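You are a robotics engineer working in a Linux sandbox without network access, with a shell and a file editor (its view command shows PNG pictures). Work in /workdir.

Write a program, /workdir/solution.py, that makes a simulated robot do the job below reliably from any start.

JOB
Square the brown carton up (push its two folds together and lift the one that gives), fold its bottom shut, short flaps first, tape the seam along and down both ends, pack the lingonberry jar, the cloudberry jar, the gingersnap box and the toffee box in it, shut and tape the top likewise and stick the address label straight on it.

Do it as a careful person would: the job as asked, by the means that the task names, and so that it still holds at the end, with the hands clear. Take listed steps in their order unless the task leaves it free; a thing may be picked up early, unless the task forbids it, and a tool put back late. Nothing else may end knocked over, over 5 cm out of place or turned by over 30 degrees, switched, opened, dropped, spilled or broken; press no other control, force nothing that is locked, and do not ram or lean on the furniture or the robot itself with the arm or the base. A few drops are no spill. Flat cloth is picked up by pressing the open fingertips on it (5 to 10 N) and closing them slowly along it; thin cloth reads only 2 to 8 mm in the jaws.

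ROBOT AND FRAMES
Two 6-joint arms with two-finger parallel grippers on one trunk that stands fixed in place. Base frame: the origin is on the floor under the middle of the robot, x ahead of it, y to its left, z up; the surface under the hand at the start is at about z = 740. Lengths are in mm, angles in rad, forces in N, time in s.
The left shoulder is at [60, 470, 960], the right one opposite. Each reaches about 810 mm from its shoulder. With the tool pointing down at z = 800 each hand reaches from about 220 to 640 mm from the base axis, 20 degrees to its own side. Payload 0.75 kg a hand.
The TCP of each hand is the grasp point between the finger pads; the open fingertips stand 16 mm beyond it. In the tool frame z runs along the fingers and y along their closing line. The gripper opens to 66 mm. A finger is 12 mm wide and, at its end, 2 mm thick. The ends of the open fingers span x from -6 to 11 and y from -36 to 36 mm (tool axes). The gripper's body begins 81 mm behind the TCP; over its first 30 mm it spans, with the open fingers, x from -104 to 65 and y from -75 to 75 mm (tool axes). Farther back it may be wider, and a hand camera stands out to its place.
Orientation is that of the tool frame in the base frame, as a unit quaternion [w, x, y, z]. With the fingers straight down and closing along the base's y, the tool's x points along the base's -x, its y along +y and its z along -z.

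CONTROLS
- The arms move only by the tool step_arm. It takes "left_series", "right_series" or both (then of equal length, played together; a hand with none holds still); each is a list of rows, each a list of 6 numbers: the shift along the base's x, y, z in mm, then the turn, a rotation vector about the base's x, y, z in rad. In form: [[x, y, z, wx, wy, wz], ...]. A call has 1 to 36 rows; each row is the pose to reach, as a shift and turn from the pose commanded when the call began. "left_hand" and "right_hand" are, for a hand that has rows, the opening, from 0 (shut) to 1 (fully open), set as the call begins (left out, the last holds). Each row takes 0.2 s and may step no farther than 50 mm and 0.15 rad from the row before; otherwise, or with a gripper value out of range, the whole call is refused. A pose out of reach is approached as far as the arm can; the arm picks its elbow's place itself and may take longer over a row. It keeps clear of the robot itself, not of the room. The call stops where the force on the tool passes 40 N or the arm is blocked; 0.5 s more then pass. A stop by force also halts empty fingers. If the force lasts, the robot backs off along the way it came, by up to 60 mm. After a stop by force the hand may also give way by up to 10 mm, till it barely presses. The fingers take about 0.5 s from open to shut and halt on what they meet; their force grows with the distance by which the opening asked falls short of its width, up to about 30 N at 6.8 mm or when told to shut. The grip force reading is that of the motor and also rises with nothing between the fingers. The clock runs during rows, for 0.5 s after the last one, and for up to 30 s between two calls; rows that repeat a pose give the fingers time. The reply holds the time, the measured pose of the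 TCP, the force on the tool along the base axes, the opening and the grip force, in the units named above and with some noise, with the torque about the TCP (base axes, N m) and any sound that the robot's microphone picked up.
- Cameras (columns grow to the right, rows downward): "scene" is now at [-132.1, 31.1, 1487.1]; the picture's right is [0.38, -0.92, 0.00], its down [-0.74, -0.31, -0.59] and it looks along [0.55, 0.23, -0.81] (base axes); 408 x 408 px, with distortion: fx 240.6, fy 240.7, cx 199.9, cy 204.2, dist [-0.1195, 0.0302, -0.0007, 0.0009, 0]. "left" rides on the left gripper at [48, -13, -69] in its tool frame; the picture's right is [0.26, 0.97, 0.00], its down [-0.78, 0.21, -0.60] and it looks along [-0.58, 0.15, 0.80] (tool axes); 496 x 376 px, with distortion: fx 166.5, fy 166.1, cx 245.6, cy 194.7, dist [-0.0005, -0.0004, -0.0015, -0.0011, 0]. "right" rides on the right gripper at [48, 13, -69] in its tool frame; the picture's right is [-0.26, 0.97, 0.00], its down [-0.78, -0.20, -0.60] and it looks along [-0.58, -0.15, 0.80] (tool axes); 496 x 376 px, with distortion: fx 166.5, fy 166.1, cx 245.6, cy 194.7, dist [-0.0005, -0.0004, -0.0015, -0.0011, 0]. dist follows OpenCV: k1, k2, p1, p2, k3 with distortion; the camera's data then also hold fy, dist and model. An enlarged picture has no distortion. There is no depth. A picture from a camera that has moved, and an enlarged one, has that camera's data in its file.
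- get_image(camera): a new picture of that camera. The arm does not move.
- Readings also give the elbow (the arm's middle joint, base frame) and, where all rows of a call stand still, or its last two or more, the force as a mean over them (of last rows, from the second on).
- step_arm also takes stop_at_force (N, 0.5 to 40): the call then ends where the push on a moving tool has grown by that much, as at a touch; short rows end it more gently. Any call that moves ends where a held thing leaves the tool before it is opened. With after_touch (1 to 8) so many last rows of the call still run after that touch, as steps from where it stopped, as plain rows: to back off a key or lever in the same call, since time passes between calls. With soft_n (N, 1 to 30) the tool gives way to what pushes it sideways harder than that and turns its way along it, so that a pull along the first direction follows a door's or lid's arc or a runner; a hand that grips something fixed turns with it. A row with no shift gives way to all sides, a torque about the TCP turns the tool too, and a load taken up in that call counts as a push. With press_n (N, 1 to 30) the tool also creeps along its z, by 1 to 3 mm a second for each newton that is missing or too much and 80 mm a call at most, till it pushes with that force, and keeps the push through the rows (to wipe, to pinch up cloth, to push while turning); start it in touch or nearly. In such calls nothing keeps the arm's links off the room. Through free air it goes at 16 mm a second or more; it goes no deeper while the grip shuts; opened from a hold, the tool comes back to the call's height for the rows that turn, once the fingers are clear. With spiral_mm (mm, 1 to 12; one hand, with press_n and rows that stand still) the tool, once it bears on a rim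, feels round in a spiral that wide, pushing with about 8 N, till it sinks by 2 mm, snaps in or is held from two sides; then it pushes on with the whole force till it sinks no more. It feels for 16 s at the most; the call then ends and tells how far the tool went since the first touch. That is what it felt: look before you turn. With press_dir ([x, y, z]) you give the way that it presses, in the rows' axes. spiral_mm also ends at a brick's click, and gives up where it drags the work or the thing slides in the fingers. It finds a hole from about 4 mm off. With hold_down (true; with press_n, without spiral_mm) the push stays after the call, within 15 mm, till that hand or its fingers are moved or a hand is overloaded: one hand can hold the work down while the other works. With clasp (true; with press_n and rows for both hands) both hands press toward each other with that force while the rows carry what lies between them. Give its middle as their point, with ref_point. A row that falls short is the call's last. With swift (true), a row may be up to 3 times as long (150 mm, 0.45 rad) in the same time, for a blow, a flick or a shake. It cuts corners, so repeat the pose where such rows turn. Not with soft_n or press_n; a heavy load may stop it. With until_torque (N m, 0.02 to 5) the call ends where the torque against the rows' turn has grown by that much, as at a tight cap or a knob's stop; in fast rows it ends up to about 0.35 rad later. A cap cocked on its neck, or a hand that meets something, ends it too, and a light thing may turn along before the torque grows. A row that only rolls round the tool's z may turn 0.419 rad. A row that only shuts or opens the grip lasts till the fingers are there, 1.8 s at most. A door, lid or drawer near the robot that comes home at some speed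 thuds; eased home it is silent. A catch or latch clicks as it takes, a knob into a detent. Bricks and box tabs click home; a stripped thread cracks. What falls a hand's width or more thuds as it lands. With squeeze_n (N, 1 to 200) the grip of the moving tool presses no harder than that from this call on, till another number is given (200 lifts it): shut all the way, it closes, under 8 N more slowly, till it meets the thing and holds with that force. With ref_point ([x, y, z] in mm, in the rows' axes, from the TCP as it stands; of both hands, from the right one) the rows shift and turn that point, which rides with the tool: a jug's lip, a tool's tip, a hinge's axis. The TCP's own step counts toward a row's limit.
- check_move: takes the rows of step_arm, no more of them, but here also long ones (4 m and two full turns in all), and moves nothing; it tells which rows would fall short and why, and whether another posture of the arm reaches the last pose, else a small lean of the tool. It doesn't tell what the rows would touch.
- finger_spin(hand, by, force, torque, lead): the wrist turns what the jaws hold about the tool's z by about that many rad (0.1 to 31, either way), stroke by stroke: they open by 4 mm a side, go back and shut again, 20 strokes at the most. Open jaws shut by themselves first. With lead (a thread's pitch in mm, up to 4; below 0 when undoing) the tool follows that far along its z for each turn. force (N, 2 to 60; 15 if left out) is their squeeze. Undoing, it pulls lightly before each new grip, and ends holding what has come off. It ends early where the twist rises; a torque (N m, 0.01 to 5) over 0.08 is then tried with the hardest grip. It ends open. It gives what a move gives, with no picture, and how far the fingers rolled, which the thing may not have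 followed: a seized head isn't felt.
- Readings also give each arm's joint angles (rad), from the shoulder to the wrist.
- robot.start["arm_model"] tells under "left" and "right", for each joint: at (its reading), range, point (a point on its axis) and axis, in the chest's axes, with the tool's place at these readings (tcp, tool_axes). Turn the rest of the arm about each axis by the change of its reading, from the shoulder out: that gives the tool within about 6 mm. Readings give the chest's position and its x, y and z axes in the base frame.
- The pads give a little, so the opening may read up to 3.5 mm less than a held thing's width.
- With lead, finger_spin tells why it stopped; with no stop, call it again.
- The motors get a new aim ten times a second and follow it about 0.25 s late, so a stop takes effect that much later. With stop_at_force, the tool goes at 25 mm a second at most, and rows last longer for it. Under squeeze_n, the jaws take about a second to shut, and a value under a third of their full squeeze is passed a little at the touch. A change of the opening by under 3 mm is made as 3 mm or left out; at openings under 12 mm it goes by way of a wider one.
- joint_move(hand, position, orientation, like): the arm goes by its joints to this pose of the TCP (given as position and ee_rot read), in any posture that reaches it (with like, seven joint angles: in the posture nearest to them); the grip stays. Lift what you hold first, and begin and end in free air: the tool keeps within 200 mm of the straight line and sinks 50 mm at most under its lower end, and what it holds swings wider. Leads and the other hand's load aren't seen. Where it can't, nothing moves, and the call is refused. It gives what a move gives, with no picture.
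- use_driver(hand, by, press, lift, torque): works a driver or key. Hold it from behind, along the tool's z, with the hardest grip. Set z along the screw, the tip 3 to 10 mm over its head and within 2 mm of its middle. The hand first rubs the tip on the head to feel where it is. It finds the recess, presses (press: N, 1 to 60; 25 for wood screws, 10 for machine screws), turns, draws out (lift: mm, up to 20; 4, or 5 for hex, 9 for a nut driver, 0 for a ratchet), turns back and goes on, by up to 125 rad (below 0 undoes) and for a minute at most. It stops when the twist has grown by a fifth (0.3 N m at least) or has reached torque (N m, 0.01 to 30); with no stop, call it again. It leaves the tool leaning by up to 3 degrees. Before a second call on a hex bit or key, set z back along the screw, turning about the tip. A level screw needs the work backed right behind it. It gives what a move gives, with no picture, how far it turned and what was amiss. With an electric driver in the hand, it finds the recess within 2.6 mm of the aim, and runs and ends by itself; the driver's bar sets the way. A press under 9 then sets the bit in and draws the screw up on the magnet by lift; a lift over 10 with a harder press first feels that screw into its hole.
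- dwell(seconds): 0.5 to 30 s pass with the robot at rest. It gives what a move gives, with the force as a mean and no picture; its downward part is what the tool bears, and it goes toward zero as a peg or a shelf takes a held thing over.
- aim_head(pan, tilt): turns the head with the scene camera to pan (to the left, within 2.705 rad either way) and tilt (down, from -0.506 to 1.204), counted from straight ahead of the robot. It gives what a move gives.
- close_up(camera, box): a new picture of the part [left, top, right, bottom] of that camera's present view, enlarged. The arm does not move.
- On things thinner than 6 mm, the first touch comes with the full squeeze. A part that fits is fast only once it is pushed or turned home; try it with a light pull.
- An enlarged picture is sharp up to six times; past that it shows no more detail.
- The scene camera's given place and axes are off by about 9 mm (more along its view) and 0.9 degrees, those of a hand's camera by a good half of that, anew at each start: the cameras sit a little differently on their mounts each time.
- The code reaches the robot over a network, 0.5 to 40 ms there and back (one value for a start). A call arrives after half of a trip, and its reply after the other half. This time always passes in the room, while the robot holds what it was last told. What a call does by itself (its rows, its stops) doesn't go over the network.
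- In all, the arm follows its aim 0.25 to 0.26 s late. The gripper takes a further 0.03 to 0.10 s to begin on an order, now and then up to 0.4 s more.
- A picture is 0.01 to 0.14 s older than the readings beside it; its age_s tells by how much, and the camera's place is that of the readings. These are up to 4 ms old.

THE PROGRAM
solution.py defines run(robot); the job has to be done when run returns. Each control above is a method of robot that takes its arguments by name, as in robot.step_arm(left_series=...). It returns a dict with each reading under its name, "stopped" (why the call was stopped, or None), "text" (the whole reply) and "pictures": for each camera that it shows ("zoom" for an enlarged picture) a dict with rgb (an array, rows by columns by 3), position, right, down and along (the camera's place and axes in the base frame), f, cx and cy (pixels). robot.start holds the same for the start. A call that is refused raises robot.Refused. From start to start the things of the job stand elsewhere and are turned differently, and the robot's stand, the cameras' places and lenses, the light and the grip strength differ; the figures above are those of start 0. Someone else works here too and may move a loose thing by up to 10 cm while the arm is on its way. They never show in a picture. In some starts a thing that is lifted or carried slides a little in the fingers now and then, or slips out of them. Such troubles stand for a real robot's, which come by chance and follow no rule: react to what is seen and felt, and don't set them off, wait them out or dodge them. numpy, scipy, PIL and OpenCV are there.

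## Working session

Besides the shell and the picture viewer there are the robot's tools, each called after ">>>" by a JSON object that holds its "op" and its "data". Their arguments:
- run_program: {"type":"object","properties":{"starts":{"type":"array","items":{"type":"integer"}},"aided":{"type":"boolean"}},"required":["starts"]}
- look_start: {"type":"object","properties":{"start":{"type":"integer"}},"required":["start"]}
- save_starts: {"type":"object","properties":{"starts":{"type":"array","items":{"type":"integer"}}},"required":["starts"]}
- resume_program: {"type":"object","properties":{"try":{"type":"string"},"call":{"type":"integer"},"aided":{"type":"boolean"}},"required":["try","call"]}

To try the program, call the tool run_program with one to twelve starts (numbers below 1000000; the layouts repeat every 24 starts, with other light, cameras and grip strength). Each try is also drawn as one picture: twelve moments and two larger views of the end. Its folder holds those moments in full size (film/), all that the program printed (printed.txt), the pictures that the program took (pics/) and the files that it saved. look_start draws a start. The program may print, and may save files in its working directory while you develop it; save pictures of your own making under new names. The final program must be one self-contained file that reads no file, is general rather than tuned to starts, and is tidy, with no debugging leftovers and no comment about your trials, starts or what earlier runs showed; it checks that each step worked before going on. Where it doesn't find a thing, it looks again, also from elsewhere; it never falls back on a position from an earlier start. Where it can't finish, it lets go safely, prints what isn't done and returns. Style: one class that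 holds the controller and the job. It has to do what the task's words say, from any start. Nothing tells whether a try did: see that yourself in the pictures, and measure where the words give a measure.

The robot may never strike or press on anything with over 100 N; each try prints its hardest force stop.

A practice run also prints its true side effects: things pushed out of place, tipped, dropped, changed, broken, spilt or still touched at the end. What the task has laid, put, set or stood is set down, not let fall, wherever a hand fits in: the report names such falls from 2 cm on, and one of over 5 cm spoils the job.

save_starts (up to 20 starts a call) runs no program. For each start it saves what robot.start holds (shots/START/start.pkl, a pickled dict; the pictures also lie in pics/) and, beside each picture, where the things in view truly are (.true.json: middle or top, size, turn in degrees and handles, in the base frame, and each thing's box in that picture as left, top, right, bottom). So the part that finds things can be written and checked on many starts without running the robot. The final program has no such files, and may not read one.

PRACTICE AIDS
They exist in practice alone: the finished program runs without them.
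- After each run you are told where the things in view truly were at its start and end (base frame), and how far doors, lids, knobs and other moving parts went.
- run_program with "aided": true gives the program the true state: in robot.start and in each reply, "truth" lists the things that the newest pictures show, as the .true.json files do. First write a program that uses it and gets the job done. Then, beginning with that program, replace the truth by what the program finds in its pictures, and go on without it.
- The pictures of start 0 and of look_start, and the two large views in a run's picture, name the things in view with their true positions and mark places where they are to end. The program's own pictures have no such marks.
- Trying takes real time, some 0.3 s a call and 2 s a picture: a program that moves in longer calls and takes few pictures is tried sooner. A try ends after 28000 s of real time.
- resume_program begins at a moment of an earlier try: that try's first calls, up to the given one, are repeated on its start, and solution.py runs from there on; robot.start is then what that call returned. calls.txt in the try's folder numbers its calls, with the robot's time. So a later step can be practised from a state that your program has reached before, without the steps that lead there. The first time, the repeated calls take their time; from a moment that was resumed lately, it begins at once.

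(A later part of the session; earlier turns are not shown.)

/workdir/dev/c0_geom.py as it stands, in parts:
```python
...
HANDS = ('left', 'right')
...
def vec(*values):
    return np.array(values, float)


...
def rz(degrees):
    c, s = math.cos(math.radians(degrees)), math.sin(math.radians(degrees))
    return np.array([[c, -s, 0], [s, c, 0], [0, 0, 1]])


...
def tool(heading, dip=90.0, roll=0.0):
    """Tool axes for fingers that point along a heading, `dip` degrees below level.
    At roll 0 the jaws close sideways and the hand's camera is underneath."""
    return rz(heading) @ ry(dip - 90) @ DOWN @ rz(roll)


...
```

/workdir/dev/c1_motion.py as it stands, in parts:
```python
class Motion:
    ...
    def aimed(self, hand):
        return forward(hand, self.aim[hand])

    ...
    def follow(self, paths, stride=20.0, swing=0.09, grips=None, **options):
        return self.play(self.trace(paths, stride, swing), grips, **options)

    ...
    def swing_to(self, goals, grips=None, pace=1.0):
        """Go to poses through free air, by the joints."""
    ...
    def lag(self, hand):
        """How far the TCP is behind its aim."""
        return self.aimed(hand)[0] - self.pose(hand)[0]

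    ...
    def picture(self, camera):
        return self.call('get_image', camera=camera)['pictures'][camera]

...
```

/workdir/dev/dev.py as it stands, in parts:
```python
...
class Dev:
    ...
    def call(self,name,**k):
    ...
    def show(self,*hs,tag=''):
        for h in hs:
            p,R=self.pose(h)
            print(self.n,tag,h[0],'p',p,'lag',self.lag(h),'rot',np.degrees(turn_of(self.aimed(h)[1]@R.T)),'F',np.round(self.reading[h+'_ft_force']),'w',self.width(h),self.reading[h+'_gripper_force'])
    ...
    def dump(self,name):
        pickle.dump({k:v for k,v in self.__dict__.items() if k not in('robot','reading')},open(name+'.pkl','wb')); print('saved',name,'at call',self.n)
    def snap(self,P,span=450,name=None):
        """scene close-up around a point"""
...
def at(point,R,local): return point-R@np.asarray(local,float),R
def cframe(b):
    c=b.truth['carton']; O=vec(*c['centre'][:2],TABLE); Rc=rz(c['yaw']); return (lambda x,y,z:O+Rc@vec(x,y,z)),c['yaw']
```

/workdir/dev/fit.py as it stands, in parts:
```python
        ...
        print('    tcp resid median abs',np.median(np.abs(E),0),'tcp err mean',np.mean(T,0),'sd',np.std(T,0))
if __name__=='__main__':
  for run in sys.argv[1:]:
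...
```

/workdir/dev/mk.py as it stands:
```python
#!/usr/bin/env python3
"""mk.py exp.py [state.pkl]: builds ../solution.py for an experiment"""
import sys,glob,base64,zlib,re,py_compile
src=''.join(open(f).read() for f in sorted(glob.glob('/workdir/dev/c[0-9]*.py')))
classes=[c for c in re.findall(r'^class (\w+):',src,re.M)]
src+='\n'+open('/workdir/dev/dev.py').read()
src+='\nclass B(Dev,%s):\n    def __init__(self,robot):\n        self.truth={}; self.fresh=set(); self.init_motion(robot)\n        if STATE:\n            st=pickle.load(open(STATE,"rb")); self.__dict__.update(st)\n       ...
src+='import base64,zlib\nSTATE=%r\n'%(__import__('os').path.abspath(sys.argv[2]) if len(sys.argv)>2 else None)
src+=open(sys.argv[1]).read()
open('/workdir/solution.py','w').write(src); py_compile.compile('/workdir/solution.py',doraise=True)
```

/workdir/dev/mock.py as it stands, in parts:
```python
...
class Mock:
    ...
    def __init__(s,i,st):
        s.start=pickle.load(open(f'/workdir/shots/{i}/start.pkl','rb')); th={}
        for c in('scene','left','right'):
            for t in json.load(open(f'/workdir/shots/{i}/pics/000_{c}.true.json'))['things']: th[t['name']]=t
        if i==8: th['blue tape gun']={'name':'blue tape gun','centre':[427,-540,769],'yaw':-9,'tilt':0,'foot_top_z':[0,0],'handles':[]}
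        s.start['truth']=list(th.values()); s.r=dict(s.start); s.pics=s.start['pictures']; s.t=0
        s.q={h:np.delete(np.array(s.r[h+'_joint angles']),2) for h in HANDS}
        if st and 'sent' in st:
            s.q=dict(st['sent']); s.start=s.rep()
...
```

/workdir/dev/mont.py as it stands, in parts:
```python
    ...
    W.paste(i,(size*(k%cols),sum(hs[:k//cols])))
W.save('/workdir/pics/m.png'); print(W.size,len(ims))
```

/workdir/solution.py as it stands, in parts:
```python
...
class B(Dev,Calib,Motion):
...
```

>>> {"op": "resume_program", "data": {"try": "016_start8", "call": 9, "aided": true}}

```text
start 8: the program crashed; ended at 79 s after 89 calls; force stops 1, the hardest at 40 N; side effects: none; picture: runs/019_start8/film.png
truly, at the start (base frame, mm): brown carton middle [442.0, -133.0, 742.0], turned -89.0 degrees; lingonberry jar middle [321.0, 153.0, 781.0], turned 87.0 degrees; brown carton inside top [398.0, -134.0, 813.0], turned -89.0 degrees; cloudberry jar middle [327.0, 263.0, 781.0], turned 87.0 degrees; gingersnap box middle [408.0, 148.0, 768.0], turned 87.0 degrees; toffee box middle [414.0, 258.0, 765.0], turned 87.0 degrees; address label middle [518.0, 76.0, 815.0], turned -84.0 degrees; preserve board middle [366.0, 206.0, 744.0], turned 87.0 degrees; label feeder middle [544.0, 79.0, 777.0], turned -84.0 degrees; brown carton left bottom flap middle [360.0, -105.0, 748.0], turned to 0.0 degrees (shut 90.0, open 0.0); brown carton front bottom flap middle [356.0, -135.0, 742.0], turned to 0.0 degrees (shut 90.0, open 0.0); brown carton back bottom flap middle [359.0, -275.0, 751.0], turned to 0.0 degrees (shut 90.0, open 0.0); brown carton left wall middle [442.0, -103.0, 748.0], turned to 2.0 degrees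 (shut 90.0, open 0.0); brown carton back wall middle [445.0, -273.0, 751.0], turned to 178.0 degrees (shut 90.0, open 0.0); brown carton left top flap middle [524.0, -102.0, 748.0], turned to 0.0 degrees (shut 90.0, open 0.0); brown carton front top flap middle [529.0, -132.0, 742.0], turned to 0.0 degrees (shut 90.0, open 0.0)
truly, at the end (base frame, mm): brown carton middle [394.0, -187.0, 742.0], turned -89.0 degrees; lingonberry jar middle [321.0, 153.0, 781.0], turned 87.0 degrees; brown carton inside top [349.0, -188.0, 813.0], turned -89.0 degrees; cloudberry jar middle [327.0, 263.0, 781.0], turned 87.0 degrees; gingersnap box middle [408.0, 148.0, 768.0], turned 87.0 degrees; toffee box middle [414.0, 258.0, 765.0], turned 87.0 degrees; address label middle [518.0, 76.0, 815.0], turned -84.0 degrees; brown carton left wall middle [393.0, -157.0, 748.0], turned to 2.0 degrees (shut 90.0, open 0.0); brown carton right wall middle [398.0, -357.0, 744.0], turned to 2.0 degrees (shut 90.0, open 0.0); blue tape gun middle [425.0, -555.0, 769.0], turned -13.0 degrees; brown carton left bottom flap middle [311.0, -159.0, 748.0], turned to -0.0 degrees (shut 90.0, open 0.0); brown carton right bottom flap middle [315.0, -359.0, 744.0], turned to 0.2 degrees (shut 90.0, open 0.0); brown carton left top flap middle [475.0, -155.0, 748.0], turned to 0.0 degrees (shut 90.0, open 0.0); brown carton back wall middle [397.0, -327.0, 751.0], turned to 178.0 degrees (shut 90.0, open 0.0); brown carton right top flap middle [480.0, -355.0, 744.0], turned to -0.0 degrees (shut 90.0, open 0.0); brown carton front bottom flap middle [307.0, -189.0, 742.0], turned to 0.3 degrees (shut 90.0, open 0.0)
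truly, parts that move: brown carton left bottom flap turns from 90 (shut) to 0 (open) degrees: 0 at the start, 0 to 0 on the way, -0 at the end; brown carton front bottom flap turns from 90 (shut) to 0 (open) degrees: 0 at the start, 0 to 0.5 on the way, 0.3 at the end; brown carton back bottom flap turns from 90 (shut) to 0 (open) degrees: 0 at the start, 0 to 0 on the way, 0 at the end; brown carton left wall turns from 90 (shut) to 0 (open) degrees: 2 at the start, 2 to 9.9 on the way, 2 at the end; brown carton back wall turns from 90 (shut) to 0 (open) degrees: 178 at the start, 170.1 to 178 on the way, 178 at the end; brown carton left top flap turns from 90 (shut) to 0 (open) degrees: 0 at the start, 0 to 0 on the way, 0 at the end; brown carton front top flap turns from 90 (shut) to 0 (open) degrees: 0 at the start, 0 to 0.1 on the way, 0.1 at the end; brown carton back top flap turns from 90 (shut) to 0 (open) degrees: 0 at the start, 0 to 0 on the way, 0 at the end
5 6.5
   0 lag [-5.4 -1.2 -4.5] [1.9 6.4 5.2] F 15.4 -10.0 t 2.0 746.0
   1 lag [-5.7 -2.3 -4.4] [1.4 9.5 4.5] F 23.2 -14.4 t 2.0 746.0
   2 lag [-7.  -3.9 -4.9] [ 0.2 10.7  4.3] F 24.2 -16.9 t 2.0 746.0
   3 lag [-8.4 -5.7 -4.8] [ 0.  13.1  3.7] F 26.3 -17.7 t 2.6 745.0
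   4 lag [-9.5 -6.9 -5.4] [-0.5 15.   3.6] F 28.7 -18.8 t 8.5 743.0
72  l p [399.9 -71.8 760.5] lag [-9.5 -6.9 -5.4] rot [-0.3  0.6 -0. ] F [-13.  29.  11.] w 65.9 0.0
72  r p [ 402.6 -430.5  775.3] lag [-0.5 15.   3.6] rot [1.1 0.4 0.6] F [ 12. -19.  -6.] w 65.9 0.0
74  63s ([393.0, -184.0, 742.0], -88.0, 0) baBF=0 baTF=0 baW=178 frBF=0 frTF=0 leBF=0 leTF=0 leW=2
79  l p [392.9 -69.4 759.9] lag [-3.9  1.7 -5.4] rot [ 0.5  0.3 -0.4] F [-6.  6.  6.] w 65.9 0.1
79  r p [ 401.7 -439.7  758.9] lag [0.3 0.2 0.4] rot [ 0.1  0.  -0.3] F [-10.   5.   5.] w 65.9 0.0
try 45 -1 55 9
   0 lag [-3.3  0.5 -5.7] [-0.7  4.9  1.3] F 14.5 -7.4 t 2.0 747.0
   1 lag [-3.  -1.  -4.3] [-1.   8.1  1.2] F 14.5 -11.8 t 2.0 747.0
   2 lag [-3.4 -1.7 -4.8] [-1.4 11.1  0.9] F 18.8 -14.3 t 2.0 747.0
   3 lag [-3.1 -2.4 -4.6] [-3.5 14.3  0.5] F 24.4 -18.3 t 2.0 747.0
   4 lag [-3.1 -3.1 -4.4] [-4.1 17.2 -0.1] F 28.2 -21.1 t 2.0 748.0
   5 lag [-3.  -4.2 -4.4] [-3.9 19.9  0.5] F 30.5 -23.8 t 2.0 747.0
STOP 94 stopped in row 1 (left hand): the force on the tool passed its limit at 40 N (the readings are from after the stop); the commanded pose is now the measured one
   6 lag [0. 0. 0.] [0. 0. 0.] F 3.9 -0.4 t 2.0 747.0
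95  l p [393.5 -74.  758.9] lag [0. 0. 0.] rot [0. 0. 0.] F [-3.  4.  3.] w 65.9 0.0
95  r p [ 405.6 -434.7  781.3] lag [0. 0. 0.] rot [0. 0. 0.] F [-1. -0. -1.] w 65.9 0.0
97  79s ([394.0, -187.0, 742.0], -89.0, 0) baBF=0 baTF=0 baW=178 frBF=0 frTF=0 leBF=0 leTF=0 leW=2
Traceback (most recent call last):
  File "solution.py", line 553, in run
    b.follow({'left':[L(-113,12)],'right':[Rr(252,20)]})
    ~~~~~~~~^^^^^^^^^^^^^^^^^^^^^^^^^^^^^^^^^^^^^^^^^^^^
  File "solution.py", line 283, in follow
    return self.play(self.trace(paths, stride, swing), grips, **options)
                     ~~~~~~~~~~^^^^^^^^^^^^^^^^^^^^^^
  File "solution.py", line 276, in trace
    raise Failed(f'the {h} hand cannot reach {np.round(goal[h][0])}')
<run_path>.Failed: the left hand cannot reach [392. -70. 767.]
```

```bash
cd /workdir/dev; head -c 4500 $(ls -d ../runs/* | tail -1)/printed.txt | cut -c1-130
```

```text
16  l p [395.2 -53.9 759.6] lag [-4.2 -0.8 -4.5] rot [ 0.2  0.3 -0.1] F [-4. 12. 10.] w 65.9 0.1
16  r p [ 401.2 -423.1  758.8] lag [ 2.7 -0.5  0.5] rot [-0.2 -0.4  0.1] F [10. -1. -6.] w 65.9 0.1
try 62 -1 55 9
   0 lag [-5.5 -1.4 -4.5] [0.2 6.  3.7] F 16.1 -9.1 t 2.0 747.0
   1 lag [-7.1 -2.8 -4.4] [-0.2  8.3  3. ] F 21.5 -13.0 t 2.0 747.0
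   2 lag [-8.1 -3.8 -4.5] [-0.3 11.4  3. ] F 23.7 -13.8 t 2.0 747.0
   3 lag [-9.8 -5.2 -5.1] [-1.8 13.4  2.6] F 24.3 -17.3 t 2.5 747.0
   4 lag [-9.4 -6.4 -4.4] [-2.4 14.7  2. ] F 25.1 -18.6 t 9.9 743.0
28  l p [400.8 -58.3 759.5] lag [-9.4 -6.4 -4.4] rot [-0.3  0.7 -0. ] F [-11.  25.  11.] w 65.9 0.0
28  r p [ 405.6 -416.2  779.3] lag [-2.4 14.7  2. ] rot [1.2 0.8 0.5] F [ 11. -19.  -6.] w 65.9 0.0
30  33s ([394.0, -170.0, 742.0], -88.0, 0) baBF=0 baTF=0 baW=178 frBF=0 frTF=0 leBF=0 leTF=0 leW=2
36  l p [394.6 -55.8 759.9] lag [-4.5 -1.  -4.8] rot [ 0.2  0.2 -0.4] F [-8. 14.  5.] w 65.9 0.1
36  r p [ 403.5 -424.8  762.6] lag [-0.6 -0.8 -0.3] rot [-0.   0.3 -0.3] F [-0. -0. -8.] w 65.9 0.1
try 62 -1 55 12
   0 lag [-2.4  0.7 -4.8] [-0.1  1.  -0.2] F 11.0 -2.0 t 2.0 742.0
   1 lag [-2.4 -0.3 -4.8] [0.7 0.7 0.2] F 13.8 -3.6 t 2.0 742.0
   2 lag [-2.8  0.3 -5.3] [-0.6  0.6 -0.1] F 13.5 -3.2 t 2.0 742.0
   3 lag [-3.   1.6 -5.7] [0.4 0.6 0.5] F 14.9 -2.9 t 2.0 742.0
   4 lag [-2.9  0.7 -4.6] [ 0.4  0.4 -0.5] F 14.6 -4.0 t 2.0 742.0
   5 lag [-1.8  0.5 -4.7] [0.4 0.4 0. ] F 15.2 -3.7 t 2.0 742.0
   6 lag [-2.7  0.4 -5.4] [ 0.3  0.7 -0.2] F 17.6 -3.5 t 2.0 742.0
52  l p [393.1 -69.1 760.5] lag [-2.7  0.4 -5.4] rot [ 0.2  0.2 -0. ] F [-11.  18.   7.] w 65.9 0.0
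52  r p [ 401.6 -398.3  784.5] lag [ 0.3  0.7 -0.2] rot [-0.1 -0.   0.2] F [11. -4. -7.] w 65.9 0.1
54  49s ([394.0, -182.0, 742.0], -88.0, 0) baBF=0 baTF=0 baW=178 frBF=0 frTF=0 leBF=0 leTF=0 leW=2
60  l p [392.7 -68.8 759.6] lag [-2.7  0.1 -4.5] rot [ 0.4  0.3 -0. ] F [-8. 13.  6.] w 65.9 0.1
60  r p [ 404.4 -438.   759.2] lag [-1.4  0.5 -2.4] rot [-0.2  0.1  0.1] F [ 1. -7. 27.] w 65.5 0.0
try 62 -1 55 6.5
   0 lag [-5.4 -1.2 -4.5] [1.9 6.4 5.2] F 15.4 -10.0 t 2.0 746.0
   1 lag [-5.7 -2.3 -4.4] [1.4 9.5 4.5] F 23.2 -14.4 t 2.0 746.0
   2 lag [-7.  -3.9 -4.9] [ 0.2 10.7  4.3] F 24.2 -16.9 t 2.0 746.0
   3 lag [-8.4 -5.7 -4.8] [ 0.  13.1  3.7] F 26.3 -17.7 t 2.6 745.0
   4 lag [-9.5 -6.9 -5.4] [-0.5 15.   3.6] F 28.7 -18.8 t 8.5 743.0
72  l p [399.9 -71.8 760.5] lag [-9.5 -6.9 -5.4] rot [-0.3  0.6 -0. ] F [-13.  29.  11.] w 65.9 0.0
72  r p [ 402.6 -430.5  775.3] lag [-0.5 15.   3.6] rot [1.1 0.4 0.6] F [ 12. -19.  -6.] w 65.9 0.0
74  63s ([393.0, -184.0, 742.0], -88.0, 0) baBF=0 baTF=0 baW=178 frBF=0 frTF=0 leBF=0 leTF=0 leW=2
79  l p [392.9 -69.4 759.9] lag [-3.9  1.7 -5.4] rot [ 0.5  0.3 -0.4] F [-6.  6.  6.] w 65.9 0.1
79  r p [ 401.7 -439.7  758.9] lag [0.3 0.2 0.4] rot [ 0.1  0.  -0.3] F [-10.   5.   5.] w 65.9 0.0
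try 45 -1 55 9
   0 lag [-3.3  0.5 -5.7] [-0.7  4.9  1.3] F 14.5 -7.4 t 2.0 747.0
   1 lag [-3.  -1.  -4.3] [-1.   8.1  1.2] F 14.5 -11.8 t 2.0 747.0
   2 lag [-3.4 -1.7 -4.8] [-1.4 11.1  0.9] F 18.8 -14.3 t 2.0 747.0
   3 lag [-3.1 -2.4 -4.6] [-3.5 14.3  0.5] F 24.4 -18.3 t 2.0 747.0
   4 lag [-3.1 -3.1 -4.4] [-4.1 17.2 -0.1] F 28.2 -21.1 t 2.0 748.0
   5 lag [-3.  -4.2 -4.4] [-3.9 19.9  0.5] F 30.5 -23.8 t 2.0 747.0
STOP 94 stopped in row 1 (left hand): the force on the tool passed its limit at 40 N (the readings are from after the stop); the c
   6 lag [0. 0. 0.] [0. 0. 0.] F 3.9 -0.4 t 2.0 747.0
95  l p [393.5 -74.  758.9] lag [0. 0. 0.] rot [0. 0. 0.] F [-3.  4.  3.] w 65.9 0.0
95  r p [ 405.6 -434.7  781.3] lag [0. 0. 0.] rot [0. 0. 0.] F [-1. -0. -1.] w 65.9 0.0
97  79s ([394.0, -187.0, 742.0], -89.0, 0) baBF=0 baTF=0 baW=178 frBF=0 frTF=0 leBF=0 leTF=0 leW=2
Traceback (most recent call last):
  File "solution.py", line 553, in run
    b.follow({'left':[L(-113,12)],'right':[Rr(252,20)]})
    ~~~~~~~~^^^^^^^^^^^^^^^^^^^^^^^^^^^^^^^^^^^^^^^^^^^^
  File "solution.py", line 283, in follow
    return self.play(self.trace(paths, stride, swing), grips, **options)
                     ~~~~~~~~~~^^^^^^^^^^^^^^^^^^^^^^
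  File "solution.py", line 276, in trace
    raise Failed(f'the {h} hand cannot reach {np.round(goal[h][0])}')
<run_path>.Failed: the left hand can
```

```bash
cd /workdir/dev; cat > lay.py <<'E'
import json,numpy as np,cv2,math,pickle
from c0_geom import *
def things(i):
    th={}
    for c in('scene','left','right'):
        for t in json.load(open(f'/workdir/shots/{i}/pics/000_{c}.true.json'))['things']: th[t['name']]=t
    return th
if __name__=='__main__':
    ims=[]
    for i in range(24):
        th=things(i); im=np.full((250,420,3),255,np.uint8)
        px=lambda p:(int(190-p[1]/4),int(245-p[0]/3.6))
        px=lambda p:(int(180-p[1]/3.8),int(245-p[0]/3.8))
        def rect(c,yaw,x0,x1,y0,y1,col):
            cv2.polylines(im,[np.array([px(vec(*c)+rz(yaw)@vec(x,y,0)) for x,y in((x0,y0),(x1,y0),(x1,y1),(x0,y1))])],True,col,1,cv2.LINE_AA)
        s=''
        for k,t in th.items():
            if k=='brown carton': rect(t['centre'],t['yaw'],-100,240,-120,120,(0,80,160))
            elif k=='blue tape gun':
                rect(t['centre'],t['yaw'],-153,-14,-29,-7,(255,0,0)); cv2.circle(im,px(vec(*t['centre'])+rz(t['yaw'])@vec(40,8,0)),14,(0,140,255)); rect(t['centre'],t['yaw'],90,153,-62,-20,(255,0,0))
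            elif 'carton' in k or 'shirt' in k or 'size' not in t or 'centre' not in t: continue
            else: a,b=t['size'][:2]; rect(t['centre'],t['yaw'],-a/2,a/2,-b/2,b/2,(0,0,0))
            if k in('brown carton','blue tape gun','label feeder','preserve board','parcel leaflet'): s+=' %s(%d,%d,%d)'%(k.split()[-1][:4],*t['centre'][:2],t['yaw'])
        for y in(470,-470): cv2.circle(im,px((60,y)),4,(0,0,255),-1); cv2.circle(im,px((60,y)),int(600/3.8),(200,200,255))
        cv2.putText(im,str(i),(5,20),0,.7,(0,120,0),2); cv2.rectangle(im,(0,0),(419,249),(0,0,0)); ims.append(im); print(i,s)
    cv2.imwrite('/workdir/pics/m.png',np.vstack([np.hstack(ims[r*4:r*4+4]) for r in range(6)]))
E
python3 lay.py
```

```text
0  cart(310,-20,-90) gun(330,-360,5) boar(273,386,-98) feed(460,280,-90)
1  cart(383,-115,-77) feed(532,216,-88) boar(336,253,110)
2  cart(416,-94,-120) boar(339,227,-94) feed(533,149,-106)
3  cart(407,-109,-109) boar(345,166,-89) feed(544,108,-86)
4  cart(468,2,-96) feed(532,255,-78) boar(343,313,-86)
5  cart(440,-160,-99) boar(390,273,-86) feed(560,130,-90)
6  cart(388,-152,-80) boar(340,136,-87)
7  cart(352,-208,-103) boar(314,81,-94)
8  cart(442,-133,-89) boar(366,206,87) feed(544,79,-84)
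9  cart(360,-170,-90) boar(333,135,88)
10  cart(390,-224,-64) boar(306,93,-93) feed(484,93,-87)
11  cart(335,-137,-113) feed(452,139,-93) boar(271,134,-89)
12  cart(307,-50,-79) boar(280,388,83)
13  cart(348,-205,-83) boar(342,57,94) feed(530,107,-87)
14  cart(413,-78,-80) boar(364,239,-87) feed(553,262,-111)
15  cart(337,-141,-82) boar(353,151,-84)
16  cart(347,-225,-119) boar(286,55,-89) feed(499,21,-78)
17  cart(320,-175,-73) boar(286,139,-87) feed(470,100,-115)
18  cart(403,-3,-100) boar(330,292,-89)
19  cart(380,26,-79) boar(278,304,-88)
20  cart(438,-160,-75) boar(389,137,-93) feed(563,180,-87)
21  boar(435,114,-97) feed(618,40,-81)
22  cart(380,-128,-105) boar(309,171,-76) feed(543,111,-119)
23  cart(467,-70,-73) boar(337,289,-89) feed(522,193,-103)
```

View /workdir/pics/m.png

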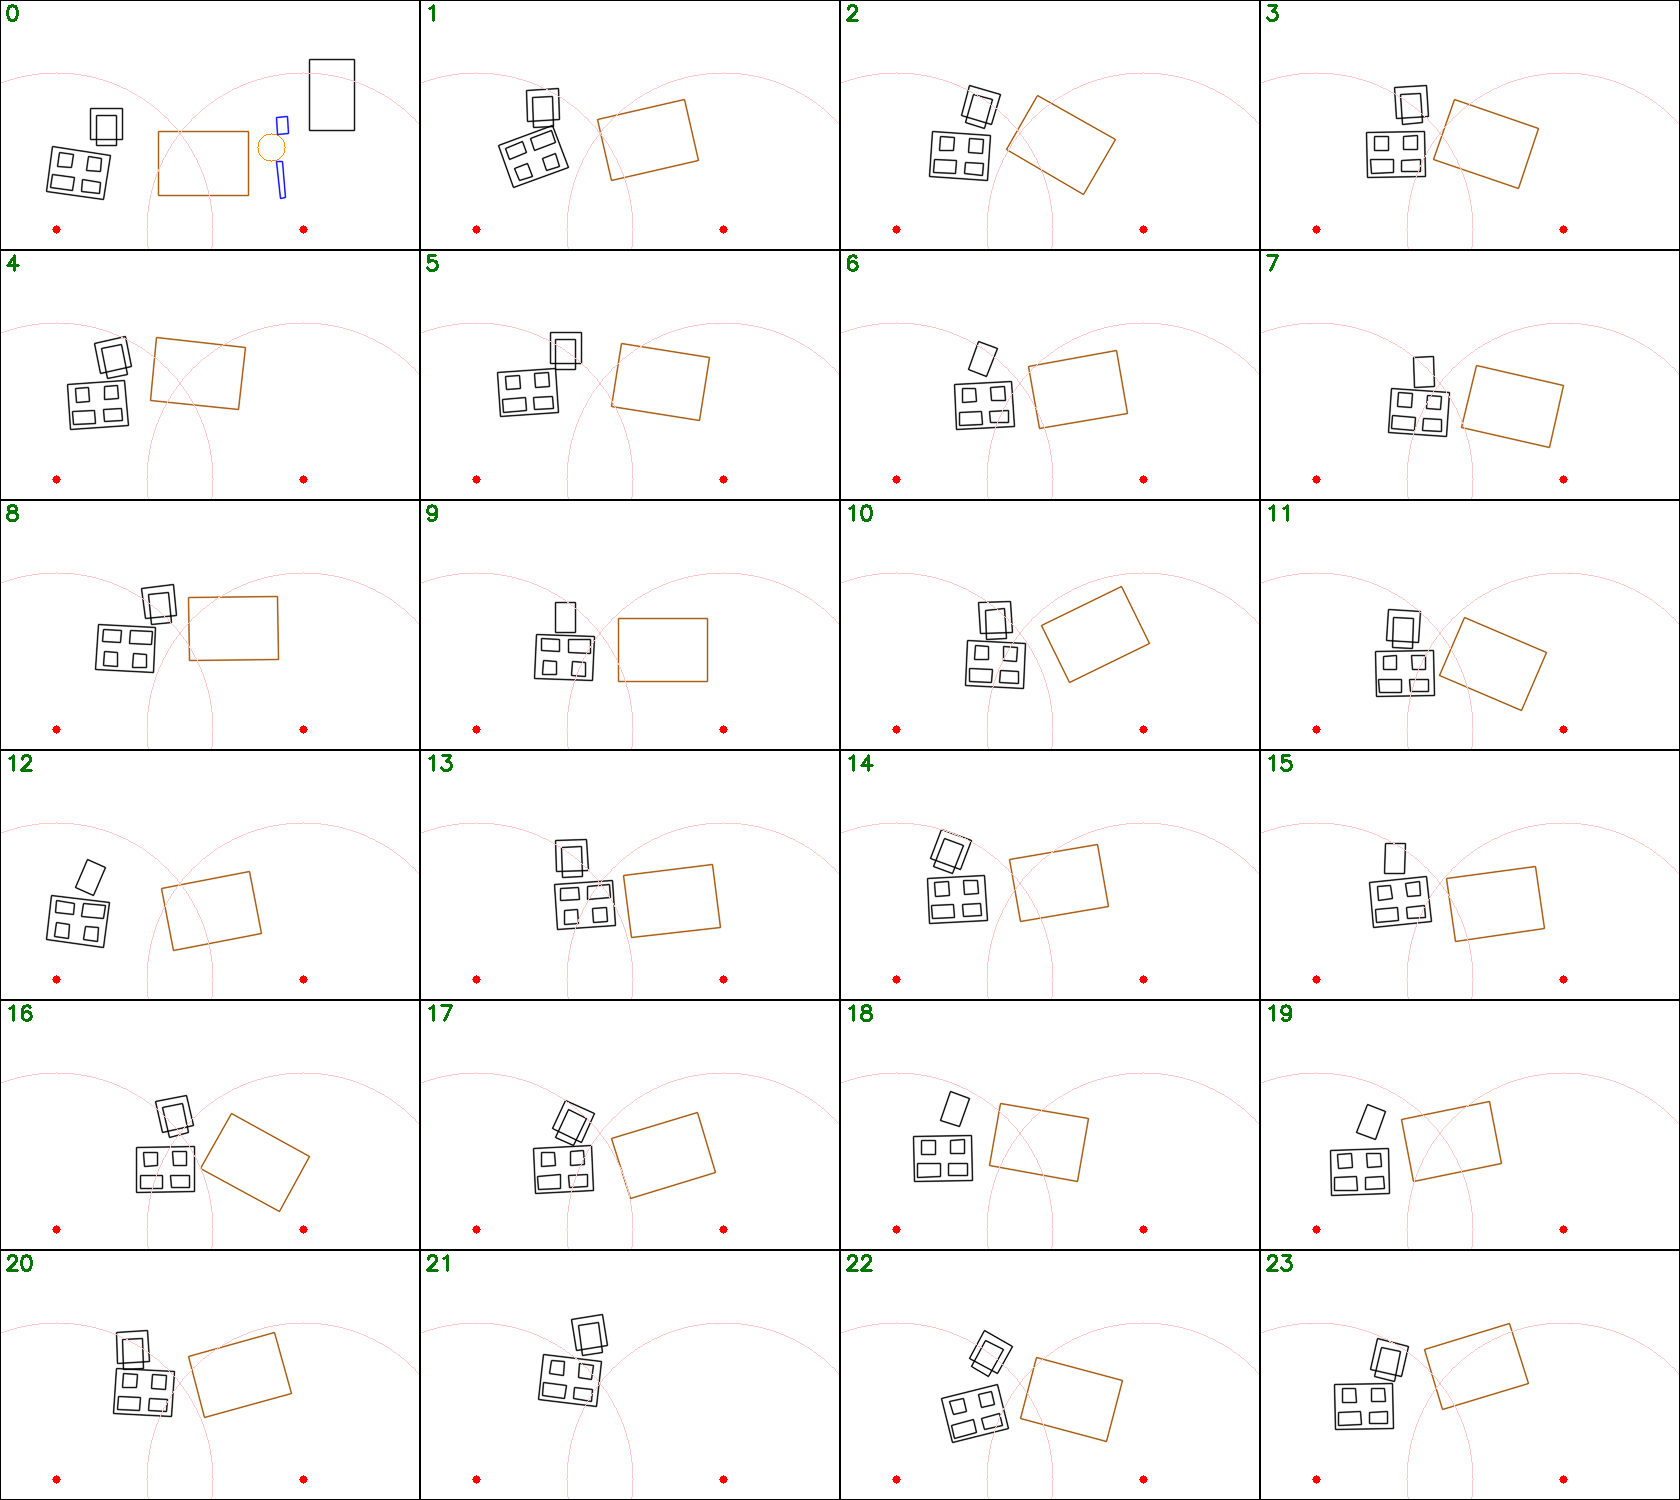

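```bash
cd /workdir/dev; cat > e11.py <<'E'
def run(robot):
    b=B(robot); b.picture('scene'); W,yaw=cframe(b)
    cs=lambda t:(math.cos(math.radians(t)),math.sin(math.radians(t)))
    L=lambda x,z,dl:at(W(x-17*cs(dl)[1],0,z),tool(yaw,dl),(11,0,16))
    Rr=lambda x,z:at(W(x,0,z),tool(yaw+180,55),(-6,0,16))
    C=lambda t,i:Rr(100+140*cs(t)[0]-i,4+140*cs(t)[1])
    b.swing_to({'left':L(-112,100,62),'right':Rr(252,100)},{'left':66,'right':66})
    b.follow({'left':[L(-110,12,62)],'right':[Rr(250,20)]})
    b.follow({'left':[L(-110,0,62),L(-97,0,62)],'right':[Rr(248,9),Rr(243,9)]},stride=6); b.show(*HANDS)
    b.follow({'right':[C(2,5),C(10,6)]},stride=3)
    for i in (14,18,22,26,30,34):
        ok=b.follow({'right':[C(10,i)]},stride=3,rest=2); b.picture('scene')
        print('  ',i,'lag',b.lag('left'),b.lag('right'),'F',b.reading['left_ft_force'][1],b.reading['right_ft_force'][1],'t',b.truth['left wall']['now'])
        if b.truth['left wall']['now']>5 or not ok: break
    T=np.linspace(15,88,16)
    b.follow({'right':[C(t,np.interp(t,[10,35,60],[i,7,2])) for t in T],'left':[L(-97-np.interp(t,[45,88],[0,5]),1,np.interp(t,[30,80],[62,42])) for t in T]},stride=12); b.show(*HANDS)
    b.snap(W(70,0,50),520,'t88'); b.cs()
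    b.follow({'right':[C(70,0),C(50,-5),C(40,-30)]}); b.snap(W(70,0,50),520,'rel1'); b.cs(); b.dump('rel1')
    t1=b.truth['left wall']['now']
    sg=1 if tool(yaw+180,35,90)[2,1]>0 else -1
    def V(t,gap,w=44):
        # jaws astride the corner
        d=(w/2-3.5*cs(t/2)[0]*0-3.5/cs(t/2)[0])/math.tan(math.radians(t/2))-gap
        P=vec(100+140*cs(t)[0],4+140*cs(t)[1])-d*vec(*cs(t/2))
        return at(W(P[0],0,P[1]),tool(yaw+180,max(t/2,30),90),(2,0,16))
    b.follow({'right':[V(t1,70)]},grips={'right':44}); b.follow({'right':[V(t1,5)]},stride=10); b.show(*HANDS); b.snap(W(70,0,50),520,'v'); b.cs()
    b.follow({'right':[V(t,-2) for t in np.linspace(t1,90,10)]},stride=12); b.show(*HANDS); b.snap(W(70,0,50),520,'v90'); b.cs()
    b.follow({'left':[L(-130,40,42),L(-220,150,42)]}); b.picture('scene'); b.cs()
    for t0,t1 in ((90,110),(110,135),(135,95)):
        b.follow({'right':[V(t,-2) for t in np.linspace(t0,t1,5)[1:]]},stride=12); b.show('right')
        b.snap(W(0,0,50),520,'t%d'%t1); b.cs()
    b.follow({'right':[V(90,80)]}); b.snap(W(0,0,50),520,'rel'); b.cs()
    b.dump('rel')
E
python3 mk.py e11.py drag16.pkl && python3 mock.py 8 | tail -3
```

```text
31  24s ([442.0, -133.0, 742.0], -89.0, 0) baBF=0 baW=178 frBF=0 frTF=0 leBF=0 leTF=0 leW=2
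saved rel1 at call 31
Traceback (most recent call last):
  File "/workdir/dev/mock.py", line 45, in <module>
    with contextlib.redirect_stdout(o): g['run'](m)
                                        ~~~~~~~~^^^
  File "/workdir/solution.py", line 569, in run
    b.follow({'right':[V(t1,70)]},grips={'right':44}); b.follow({'right':[V(t1,5)]},stride=10); b.show(*HANDS); b.snap(W(70,0,50),520,'v'); b.cs()
    ~~~~~~~~^^^^^^^^^^^^^^^^^^^^^^^^^^^^^^^^^^^^^^^^^
  File "/workdir/solution.py", line 283, in follow
    return self.play(self.trace(paths, stride, swing), grips, **options)
                     ~~~~~~~~~~^^^^^^^^^^^^^^^^^^^^^^
  File "/workdir/solution.py", line 276, in trace
    raise Failed(f'the {h} hand cannot reach {np.round(goal[h][0])}')
<run_path>.Failed: the right hand cannot reach [431. 603. 740.]
```

```bash
cd /workdir/dev; sed -i "s/t1=b.truth\['left wall'\]\['now'\]/t1=max(25,b.truth['left wall']['now'])/" e11.py; python3 mk.py e11.py drag16.pkl && python3 mock.py 8 | tail -3
```

```text
mock ok, 44 s
```

>>> {"op": "resume_program", "data": {"try": "016_start8", "call": 9, "aided": true}}

```text
start 8: the program ran to its end; ended at 54 s after 30 calls; force stops 1, the hardest at 49 N; side effects: none; picture: runs/020_start8/film.png
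truly, at the start (base frame, mm): brown carton middle [442.0, -133.0, 742.0], turned -89.0 degrees; lingonberry jar middle [321.0, 153.0, 781.0], turned 87.0 degrees; brown carton inside top [398.0, -134.0, 813.0], turned -89.0 degrees; cloudberry jar middle [327.0, 263.0, 781.0], turned 87.0 degrees; gingersnap box middle [408.0, 148.0, 768.0], turned 87.0 degrees; toffee box middle [414.0, 258.0, 765.0], turned 87.0 degrees; address label middle [518.0, 76.0, 815.0], turned -84.0 degrees; preserve board middle [366.0, 206.0, 744.0], turned 87.0 degrees; label feeder middle [544.0, 79.0, 777.0], turned -84.0 degrees; brown carton left bottom flap middle [360.0, -105.0, 748.0], turned to 0.0 degrees (shut 90.0, open 0.0); brown carton front bottom flap middle [356.0, -135.0, 742.0], turned to 0.0 degrees (shut 90.0, open 0.0); brown carton back bottom flap middle [359.0, -275.0, 751.0], turned to 0.0 degrees (shut 90.0, open 0.0); brown carton left wall middle [442.0, -103.0, 748.0], turned to 2.0 degrees (shut 90.0, open 0.0); brown carton back wall middle [445.0, -273.0, 751.0], turned to 178.0 degrees (shut 90.0, open 0.0); brown carton left top flap middle [524.0, -102.0, 748.0], turned to 0.0 degrees (shut 90.0, open 0.0); brown carton front top flap middle [529.0, -132.0, 742.0], turned to 0.0 degrees (shut 90.0, open 0.0)
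truly, at the end (base frame, mm): brown carton middle [396.0, -116.0, 742.0], turned -92.0 degrees; lingonberry jar middle [321.0, 153.0, 781.0], turned 87.0 degrees; brown carton inside top [351.0, -115.0, 814.0], turned -92.0 degrees; cloudberry jar middle [327.0, 263.0, 781.0], turned 87.0 degrees; gingersnap box middle [408.0, 148.0, 768.0], turned 87.0 degrees; toffee box middle [414.0, 258.0, 765.0], turned 87.0 degrees; address label middle [518.0, 77.0, 815.0], turned -84.0 degrees; brown carton left wall middle [397.0, -84.0, 760.0], turned to 11.6 degrees (shut 90.0, open 0.0); brown carton left bottom flap middle [315.0, -82.0, 759.0], turned to 0.3 degrees (shut 90.0, open 0.0); brown carton left top flap middle [480.0, -87.0, 759.0], turned to 1.0 degrees (shut 90.0, open 0.0); brown carton front bottom flap middle [310.0, -113.0, 742.0], turned to 0.1 degrees (shut 90.0, open 0.0); brown carton front top flap middle [482.0, -119.0, 742.0], turned to -0.2 degrees (shut 90.0, open 0.0); brown carton back wall middle [391.0, -253.0, 774.0], turned to 168.4 degrees (shut 90.0, open 0.0); label feeder middle [544.0, 80.0, 777.0], turned -84.0 degrees; brown carton right wall middle [390.0, -285.0, 756.0], turned to 11.6 degrees (shut 90.0, open 0.0); brown carton back top flap middle [478.0, -256.0, 774.0], turned to 0.0 degrees (shut 90.0, open 0.0)
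truly, parts that move: brown carton left bottom flap turns from 90 (shut) to 0 (open) degrees: 0 at the start, 0 to 0.3 on the way, 0.3 at the end; brown carton front bottom flap turns from 90 (shut) to 0 (open) degrees: 0 at the start, 0 to 0.1 on the way, 0.1 at the end; brown carton back bottom flap turns from 90 (shut) to 0 (open) degrees: 0 at the start, 0 to 0 on the way, 0 at the end; brown carton left wall turns from 90 (shut) to 0 (open) degrees: 2 at the start, 2 to 86.2 on the way, 11.6 at the end; brown carton back wall turns from 90 (shut) to 0 (open) degrees: 178 at the start, 93.8 to 178 on the way, 168.4 at the end; brown carton left top flap turns from 90 (shut) to 0 (open) degrees: 0 at the start, 0 to 2.3 on the way, 1 at the end; brown carton front top flap turns from 90 (shut) to 0 (open) degrees: 0 at the start, -1.2 to 0.7 on the way, -0.2 at the end; brown carton back top flap turns from 90 (shut) to 0 (open) degrees: 0 at the start, 0 to 0 on the way, 0 at the end
 0.2  0.3 -0.3] F [-10.  14.   5.] w 65.9 0.0
13  r p [ 406.4 -425.5  759.4] lag [-2.5  0.6 -0.8] rot [0.1 0.4 0. ] F [ 6. -2.  0.] w 65.9 0.0
   14 lag [-6.1 -3.4  0.1] [-2.4  9.2  2.2] F 14.4 -12.5 t 2.0
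   18 lag [-7.4 -4.  -0.3] [-3.6 12.5  2.1] F 14.0 -16.1 t 2.0
   22 lag [-9.1 -5.2 -0.2] [-4.4 13.7  2.7] F 10.7 -17.4 t 8.3
21  l p [395.2 -47.5 759. ] lag [-4.3 -2.7  0.9] rot [-0.2  0.3 -0.5] F [ 9. -9. -6.] w 65.9 0.0
21  r p [ 401.1 -287.3  897.5] lag [-2.   2.4 -3.9] rot [-0.2  0.6  0.2] F [-10.  -5.   6.] w 65.9 0.2
22  31s ([390.0, -165.0, 745.0], -88.0, 2) baBF=0 baW=93 frTF=0 leBF=0 leTF=0 leW=86 riBF=0 riTF=0 riW=86
24  34s ([389.0, -165.0, 744.0], -88.0, 1) baBF=0 baW=148 frBF=0 frTF=0 leBF=0 leTF=0 leW=31 riBF=0
saved rel1 at call 24
26  l p [393.1 -47.9 759.9] lag [-2.2 -2.3 -0. ] rot [-0.2  0.2 -0.4] F [ 5. -5. -6.] w 65.9 0.2
26  r p [ 404.7 -345.   808.2] lag [-1.6  1.8  0.6] rot [ 0.1 -0.  -0. ] F [ 4. -1.  4.] w 43.9 0.0
27  40s ([389.0, -164.0, 744.0], -88.0, 2) baBF=0 baTF=0 baW=148 frBF=0 frTF=0 leBF=0 leTF=0 leW=31 riBF=0
28  l p [403.3 -39.3 759.3] lag [-12.4 -10.9   0.6] rot [-0.5  0.3 -1.3] F [ 4. 11.  0.] w 65.9 0.0
28  r p [ 417.1 -289.3  892.6] lag [-16.7  23.6 -10.8] rot [0.8 2.5 3.1] F [ -5. -32.  13.] w 49.0 28.4
29  44s ([404.0, -152.0, 768.0], -87.0, 15) baBF=0 baTF=0 baW=139 frBF=0 frTF=0 leBF=0 leTF=0 leW=41 riBF=0
STOP 30 stopped in row 4 (right hand): the held thing left the tool; the commanded pose is now the measured one
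31  46s ([394.0, -121.0, 771.0], -88.0, 17) baBF=0 baTF=0 baW=147 frBF=0 frTF=0 leBF=0 leTF=0 leW=32 riBF=0
32  r p [ 407.4 -233.   885.1] lag [-8.5 11.4 -7.1] rot [0.  1.6 1.2] F [-10. -17.   9.] w 46.1 12.2
33  48s ([397.0, -89.0, 772.0], -88.0, 18) baBF=0 baTF=0 baW=152 frBF=0 frTF=0 leBF=0 leTF=0 leW=27 riBF=0
STOP 34 stopped in row 4 (right hand): the force on the tool passed its limit at 49 N (the readings are from after the stop); the commanded pose is now the measured one
34  r p [ 417.4 -230.4  890.5] lag [0. 0. 0.] rot [0. 0. 0.] F [ 4. -4.  8.] w 43.6 15.2
35  50s ([402.0, -81.0, 782.0], -87.0, 24) baBF=0 baTF=0 baW=163 frBF=0 frTF=-1 leBF=0 leTF=2 leW=17 riBF=0
36  r p [ 398.  -252.6  883.2] lag [ 2.  -2.2 -0.8] rot [-0.2 -0.4  0.2] F [10.  4. -4.] w 45.0 0.4
37  53s ([396.0, -104.0, 773.0], -93.0, 18) baBF=0 baTF=0 baW=156 frBF=0 frTF=-1 leBF=0 leTF=1 leW=23 riBF=0
39  54s ([396.0, -116.0, 742.0], -92.0, 0) baBF=0 baTF=0 baW=168 frBF=0 frTF=0 leBF=0 leTF=1 leW=11
saved rel at call 39
```

```bash
cd /workdir/dev; python3 mont.py L 4 400 's[0-9]*.png'; head -12 $(ls -d ../runs/* | tail -1)/printed.txt | cut -c1-130
```

```text
(1600, 800) 8
13  l p [393.5 -58.6 760.6] lag [-2.3  0.3 -1.3] rot [ 0.2  0.3 -0.3] F [-10.  14.   5.] w 65.9 0.0
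13  r p [ 406.4 -425.5  759.4] lag [-2.5  0.6 -0.8] rot [0.1 0.4 0. ] F [ 6. -2.  0.] w 65.9 0.0
   14 lag [-6.1 -3.4  0.1] [-2.4  9.2  2.2] F 14.4 -12.5 t 2.0
   18 lag [-7.4 -4.  -0.3] [-3.6 12.5  2.1] F 14.0 -16.1 t 2.0
   22 lag [-9.1 -5.2 -0.2] [-4.4 13.7  2.7] F 10.7 -17.4 t 8.3
21  l p [395.2 -47.5 759. ] lag [-4.3 -2.7  0.9] rot [-0.2  0.3 -0.5] F [ 9. -9. -6.] w 65.9 0.0
21  r p [ 401.1 -287.3  897.5] lag [-2.   2.4 -3.9] rot [-0.2  0.6  0.2] F [-10.  -5.   6.] w 65.9 0.2
22  31s ([390.0, -165.0, 745.0], -88.0, 2) baBF=0 baW=93 frTF=0 leBF=0 leTF=0 leW=86 riBF=0 riTF=0 riW=86
24  34s ([389.0, -165.0, 744.0], -88.0, 1) baBF=0 baW=148 frBF=0 frTF=0 leBF=0 leTF=0 leW=31 riBF=0
saved rel1 at call 24
26  l p [393.1 -47.9 759.9] lag [-2.2 -2.3 -0. ] rot [-0.2  0.2 -0.4] F [ 5. -5. -6.] w 65.9 0.2
26  r p [ 404.7 -345.   808.2] lag [-1.6  1.8  0.6] rot [ 0.1 -0.  -0. ] F [ 4. -1.  4.] w 43.9 0.0
```

View /workdir/pics/m.png

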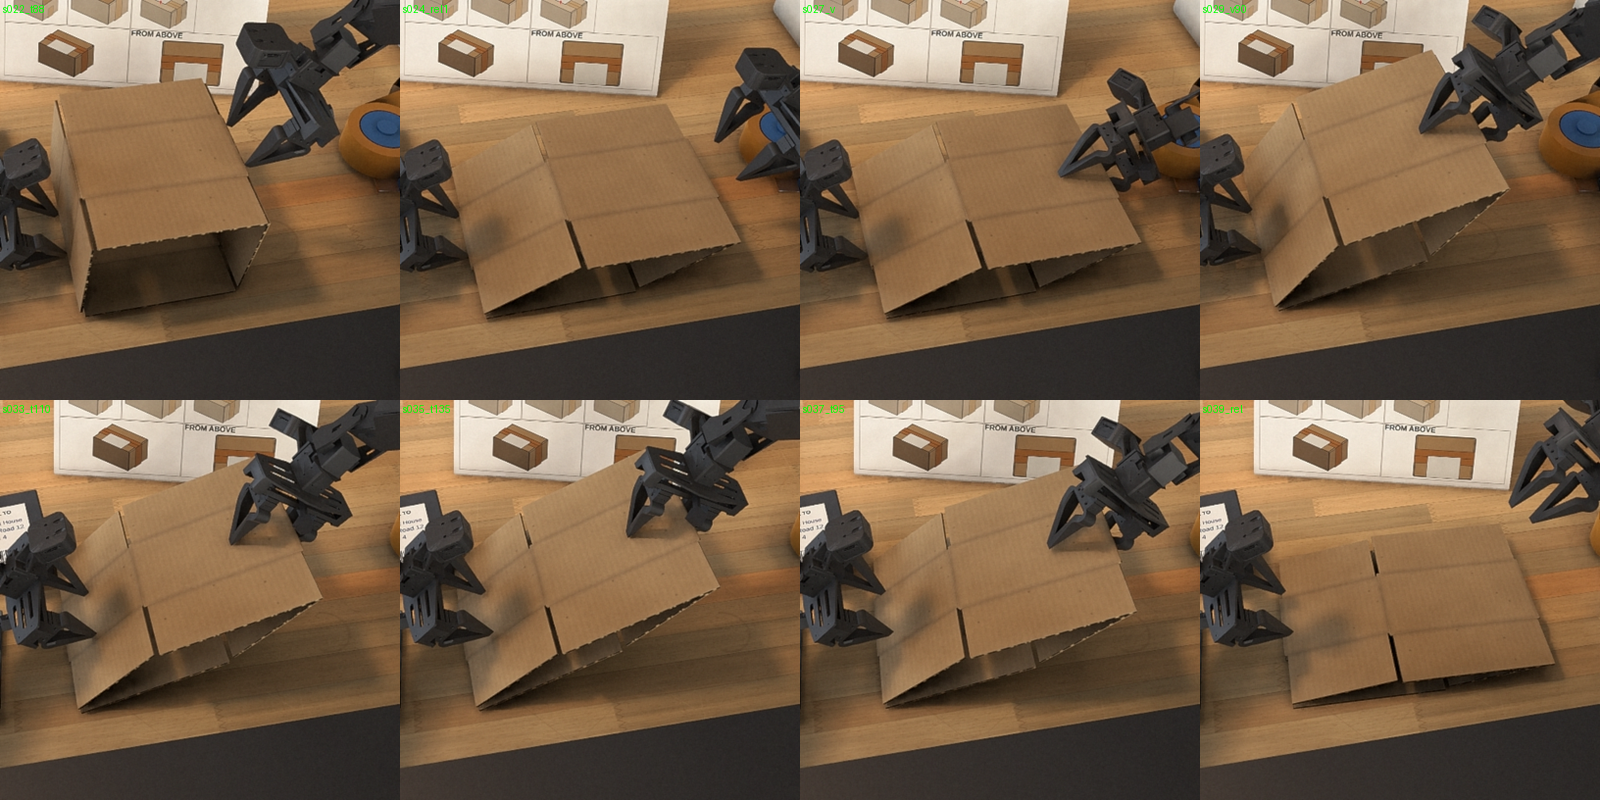

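```bash
cd /workdir/dev; cat > e11.py <<'E'
def run(robot):
    b=B(robot); b.picture('scene'); W,yaw=cframe(b)
    cs=lambda t:(math.cos(math.radians(t)),math.sin(math.radians(t)))
    L=lambda x,z,dl:at(W(x-17*cs(dl)[1],0,z),tool(yaw,dl),(11,0,16))
    Rr=lambda x,z:at(W(x,0,z),tool(yaw+180,55),(-6,0,16))
    C=lambda t,i:Rr(100+140*cs(t)[0]-i,4+140*cs(t)[1])
    def ang(tag):
        b.picture('scene'); print(b.n,tag,'t',b.truth['left wall']['now'],b.truth['carton']['tilt'],'lag',b.lag('left'),b.lag('right'))
    b.swing_to({'left':L(-112,100,62),'right':Rr(252,100)},{'left':66,'right':66})
    b.follow({'left':[L(-110,12,62)],'right':[Rr(250,20)]})
    b.follow({'left':[L(-110,0,62),L(-97,0,62)],'right':[Rr(248,9),Rr(243,9)]},stride=6); b.show(*HANDS)
    b.follow({'right':[C(2,5),C(10,6)]},stride=3)
    for i in (18,22,26,30,34):
        ok=b.follow({'right':[C(10,i)]},stride=3,rest=2); ang(i)
        if b.truth['left wall']['now']>5 or not ok: break
    T=np.linspace(15,80,16)
    b.follow({'right':[C(t,np.interp(t,[10,35,60],[i,7,2])) for t in T],'left':[L(-97-np.interp(t,[45,88],[0,5]),1,np.interp(t,[30,80],[62,35])) for t in T]},stride=12); ang('80')
    b.dump('t80')
    def back(t): 
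        b.follow({'right':[C(u,2) for u in np.arange(t,20,-8)]+[C(20,-10)]},stride=15); ang('rel')
    def up(t):
        u0=b.truth['left wall']['now']
        b.follow({'right':[C(u0,-15)]+[C(u,3) for u in np.linspace(u0,t,10)]},stride=12); ang('up')
    def rel(): b.follow({'right':[(b.aimed('right')[0]+rz(yaw)@vec(150,0,0),b.aimed('right')[1])]},stride=15); ang('rel')
    rel(); up(80); rel(); up(80); b.call('dwell',seconds=20); ang('held'); rel()
    up(92); b.snap(W(0,0,50),520,'t92'); rel()
    up(105); b.snap(W(0,0,50),520,'t105'); rel(); b.snap(W(0,0,50),520,'rel')
    b.dump('rel')
E
python3 mk.py e11.py drag16.pkl && python3 mock.py 8 | tail -3
```

```text
mock ok, 85 s
```

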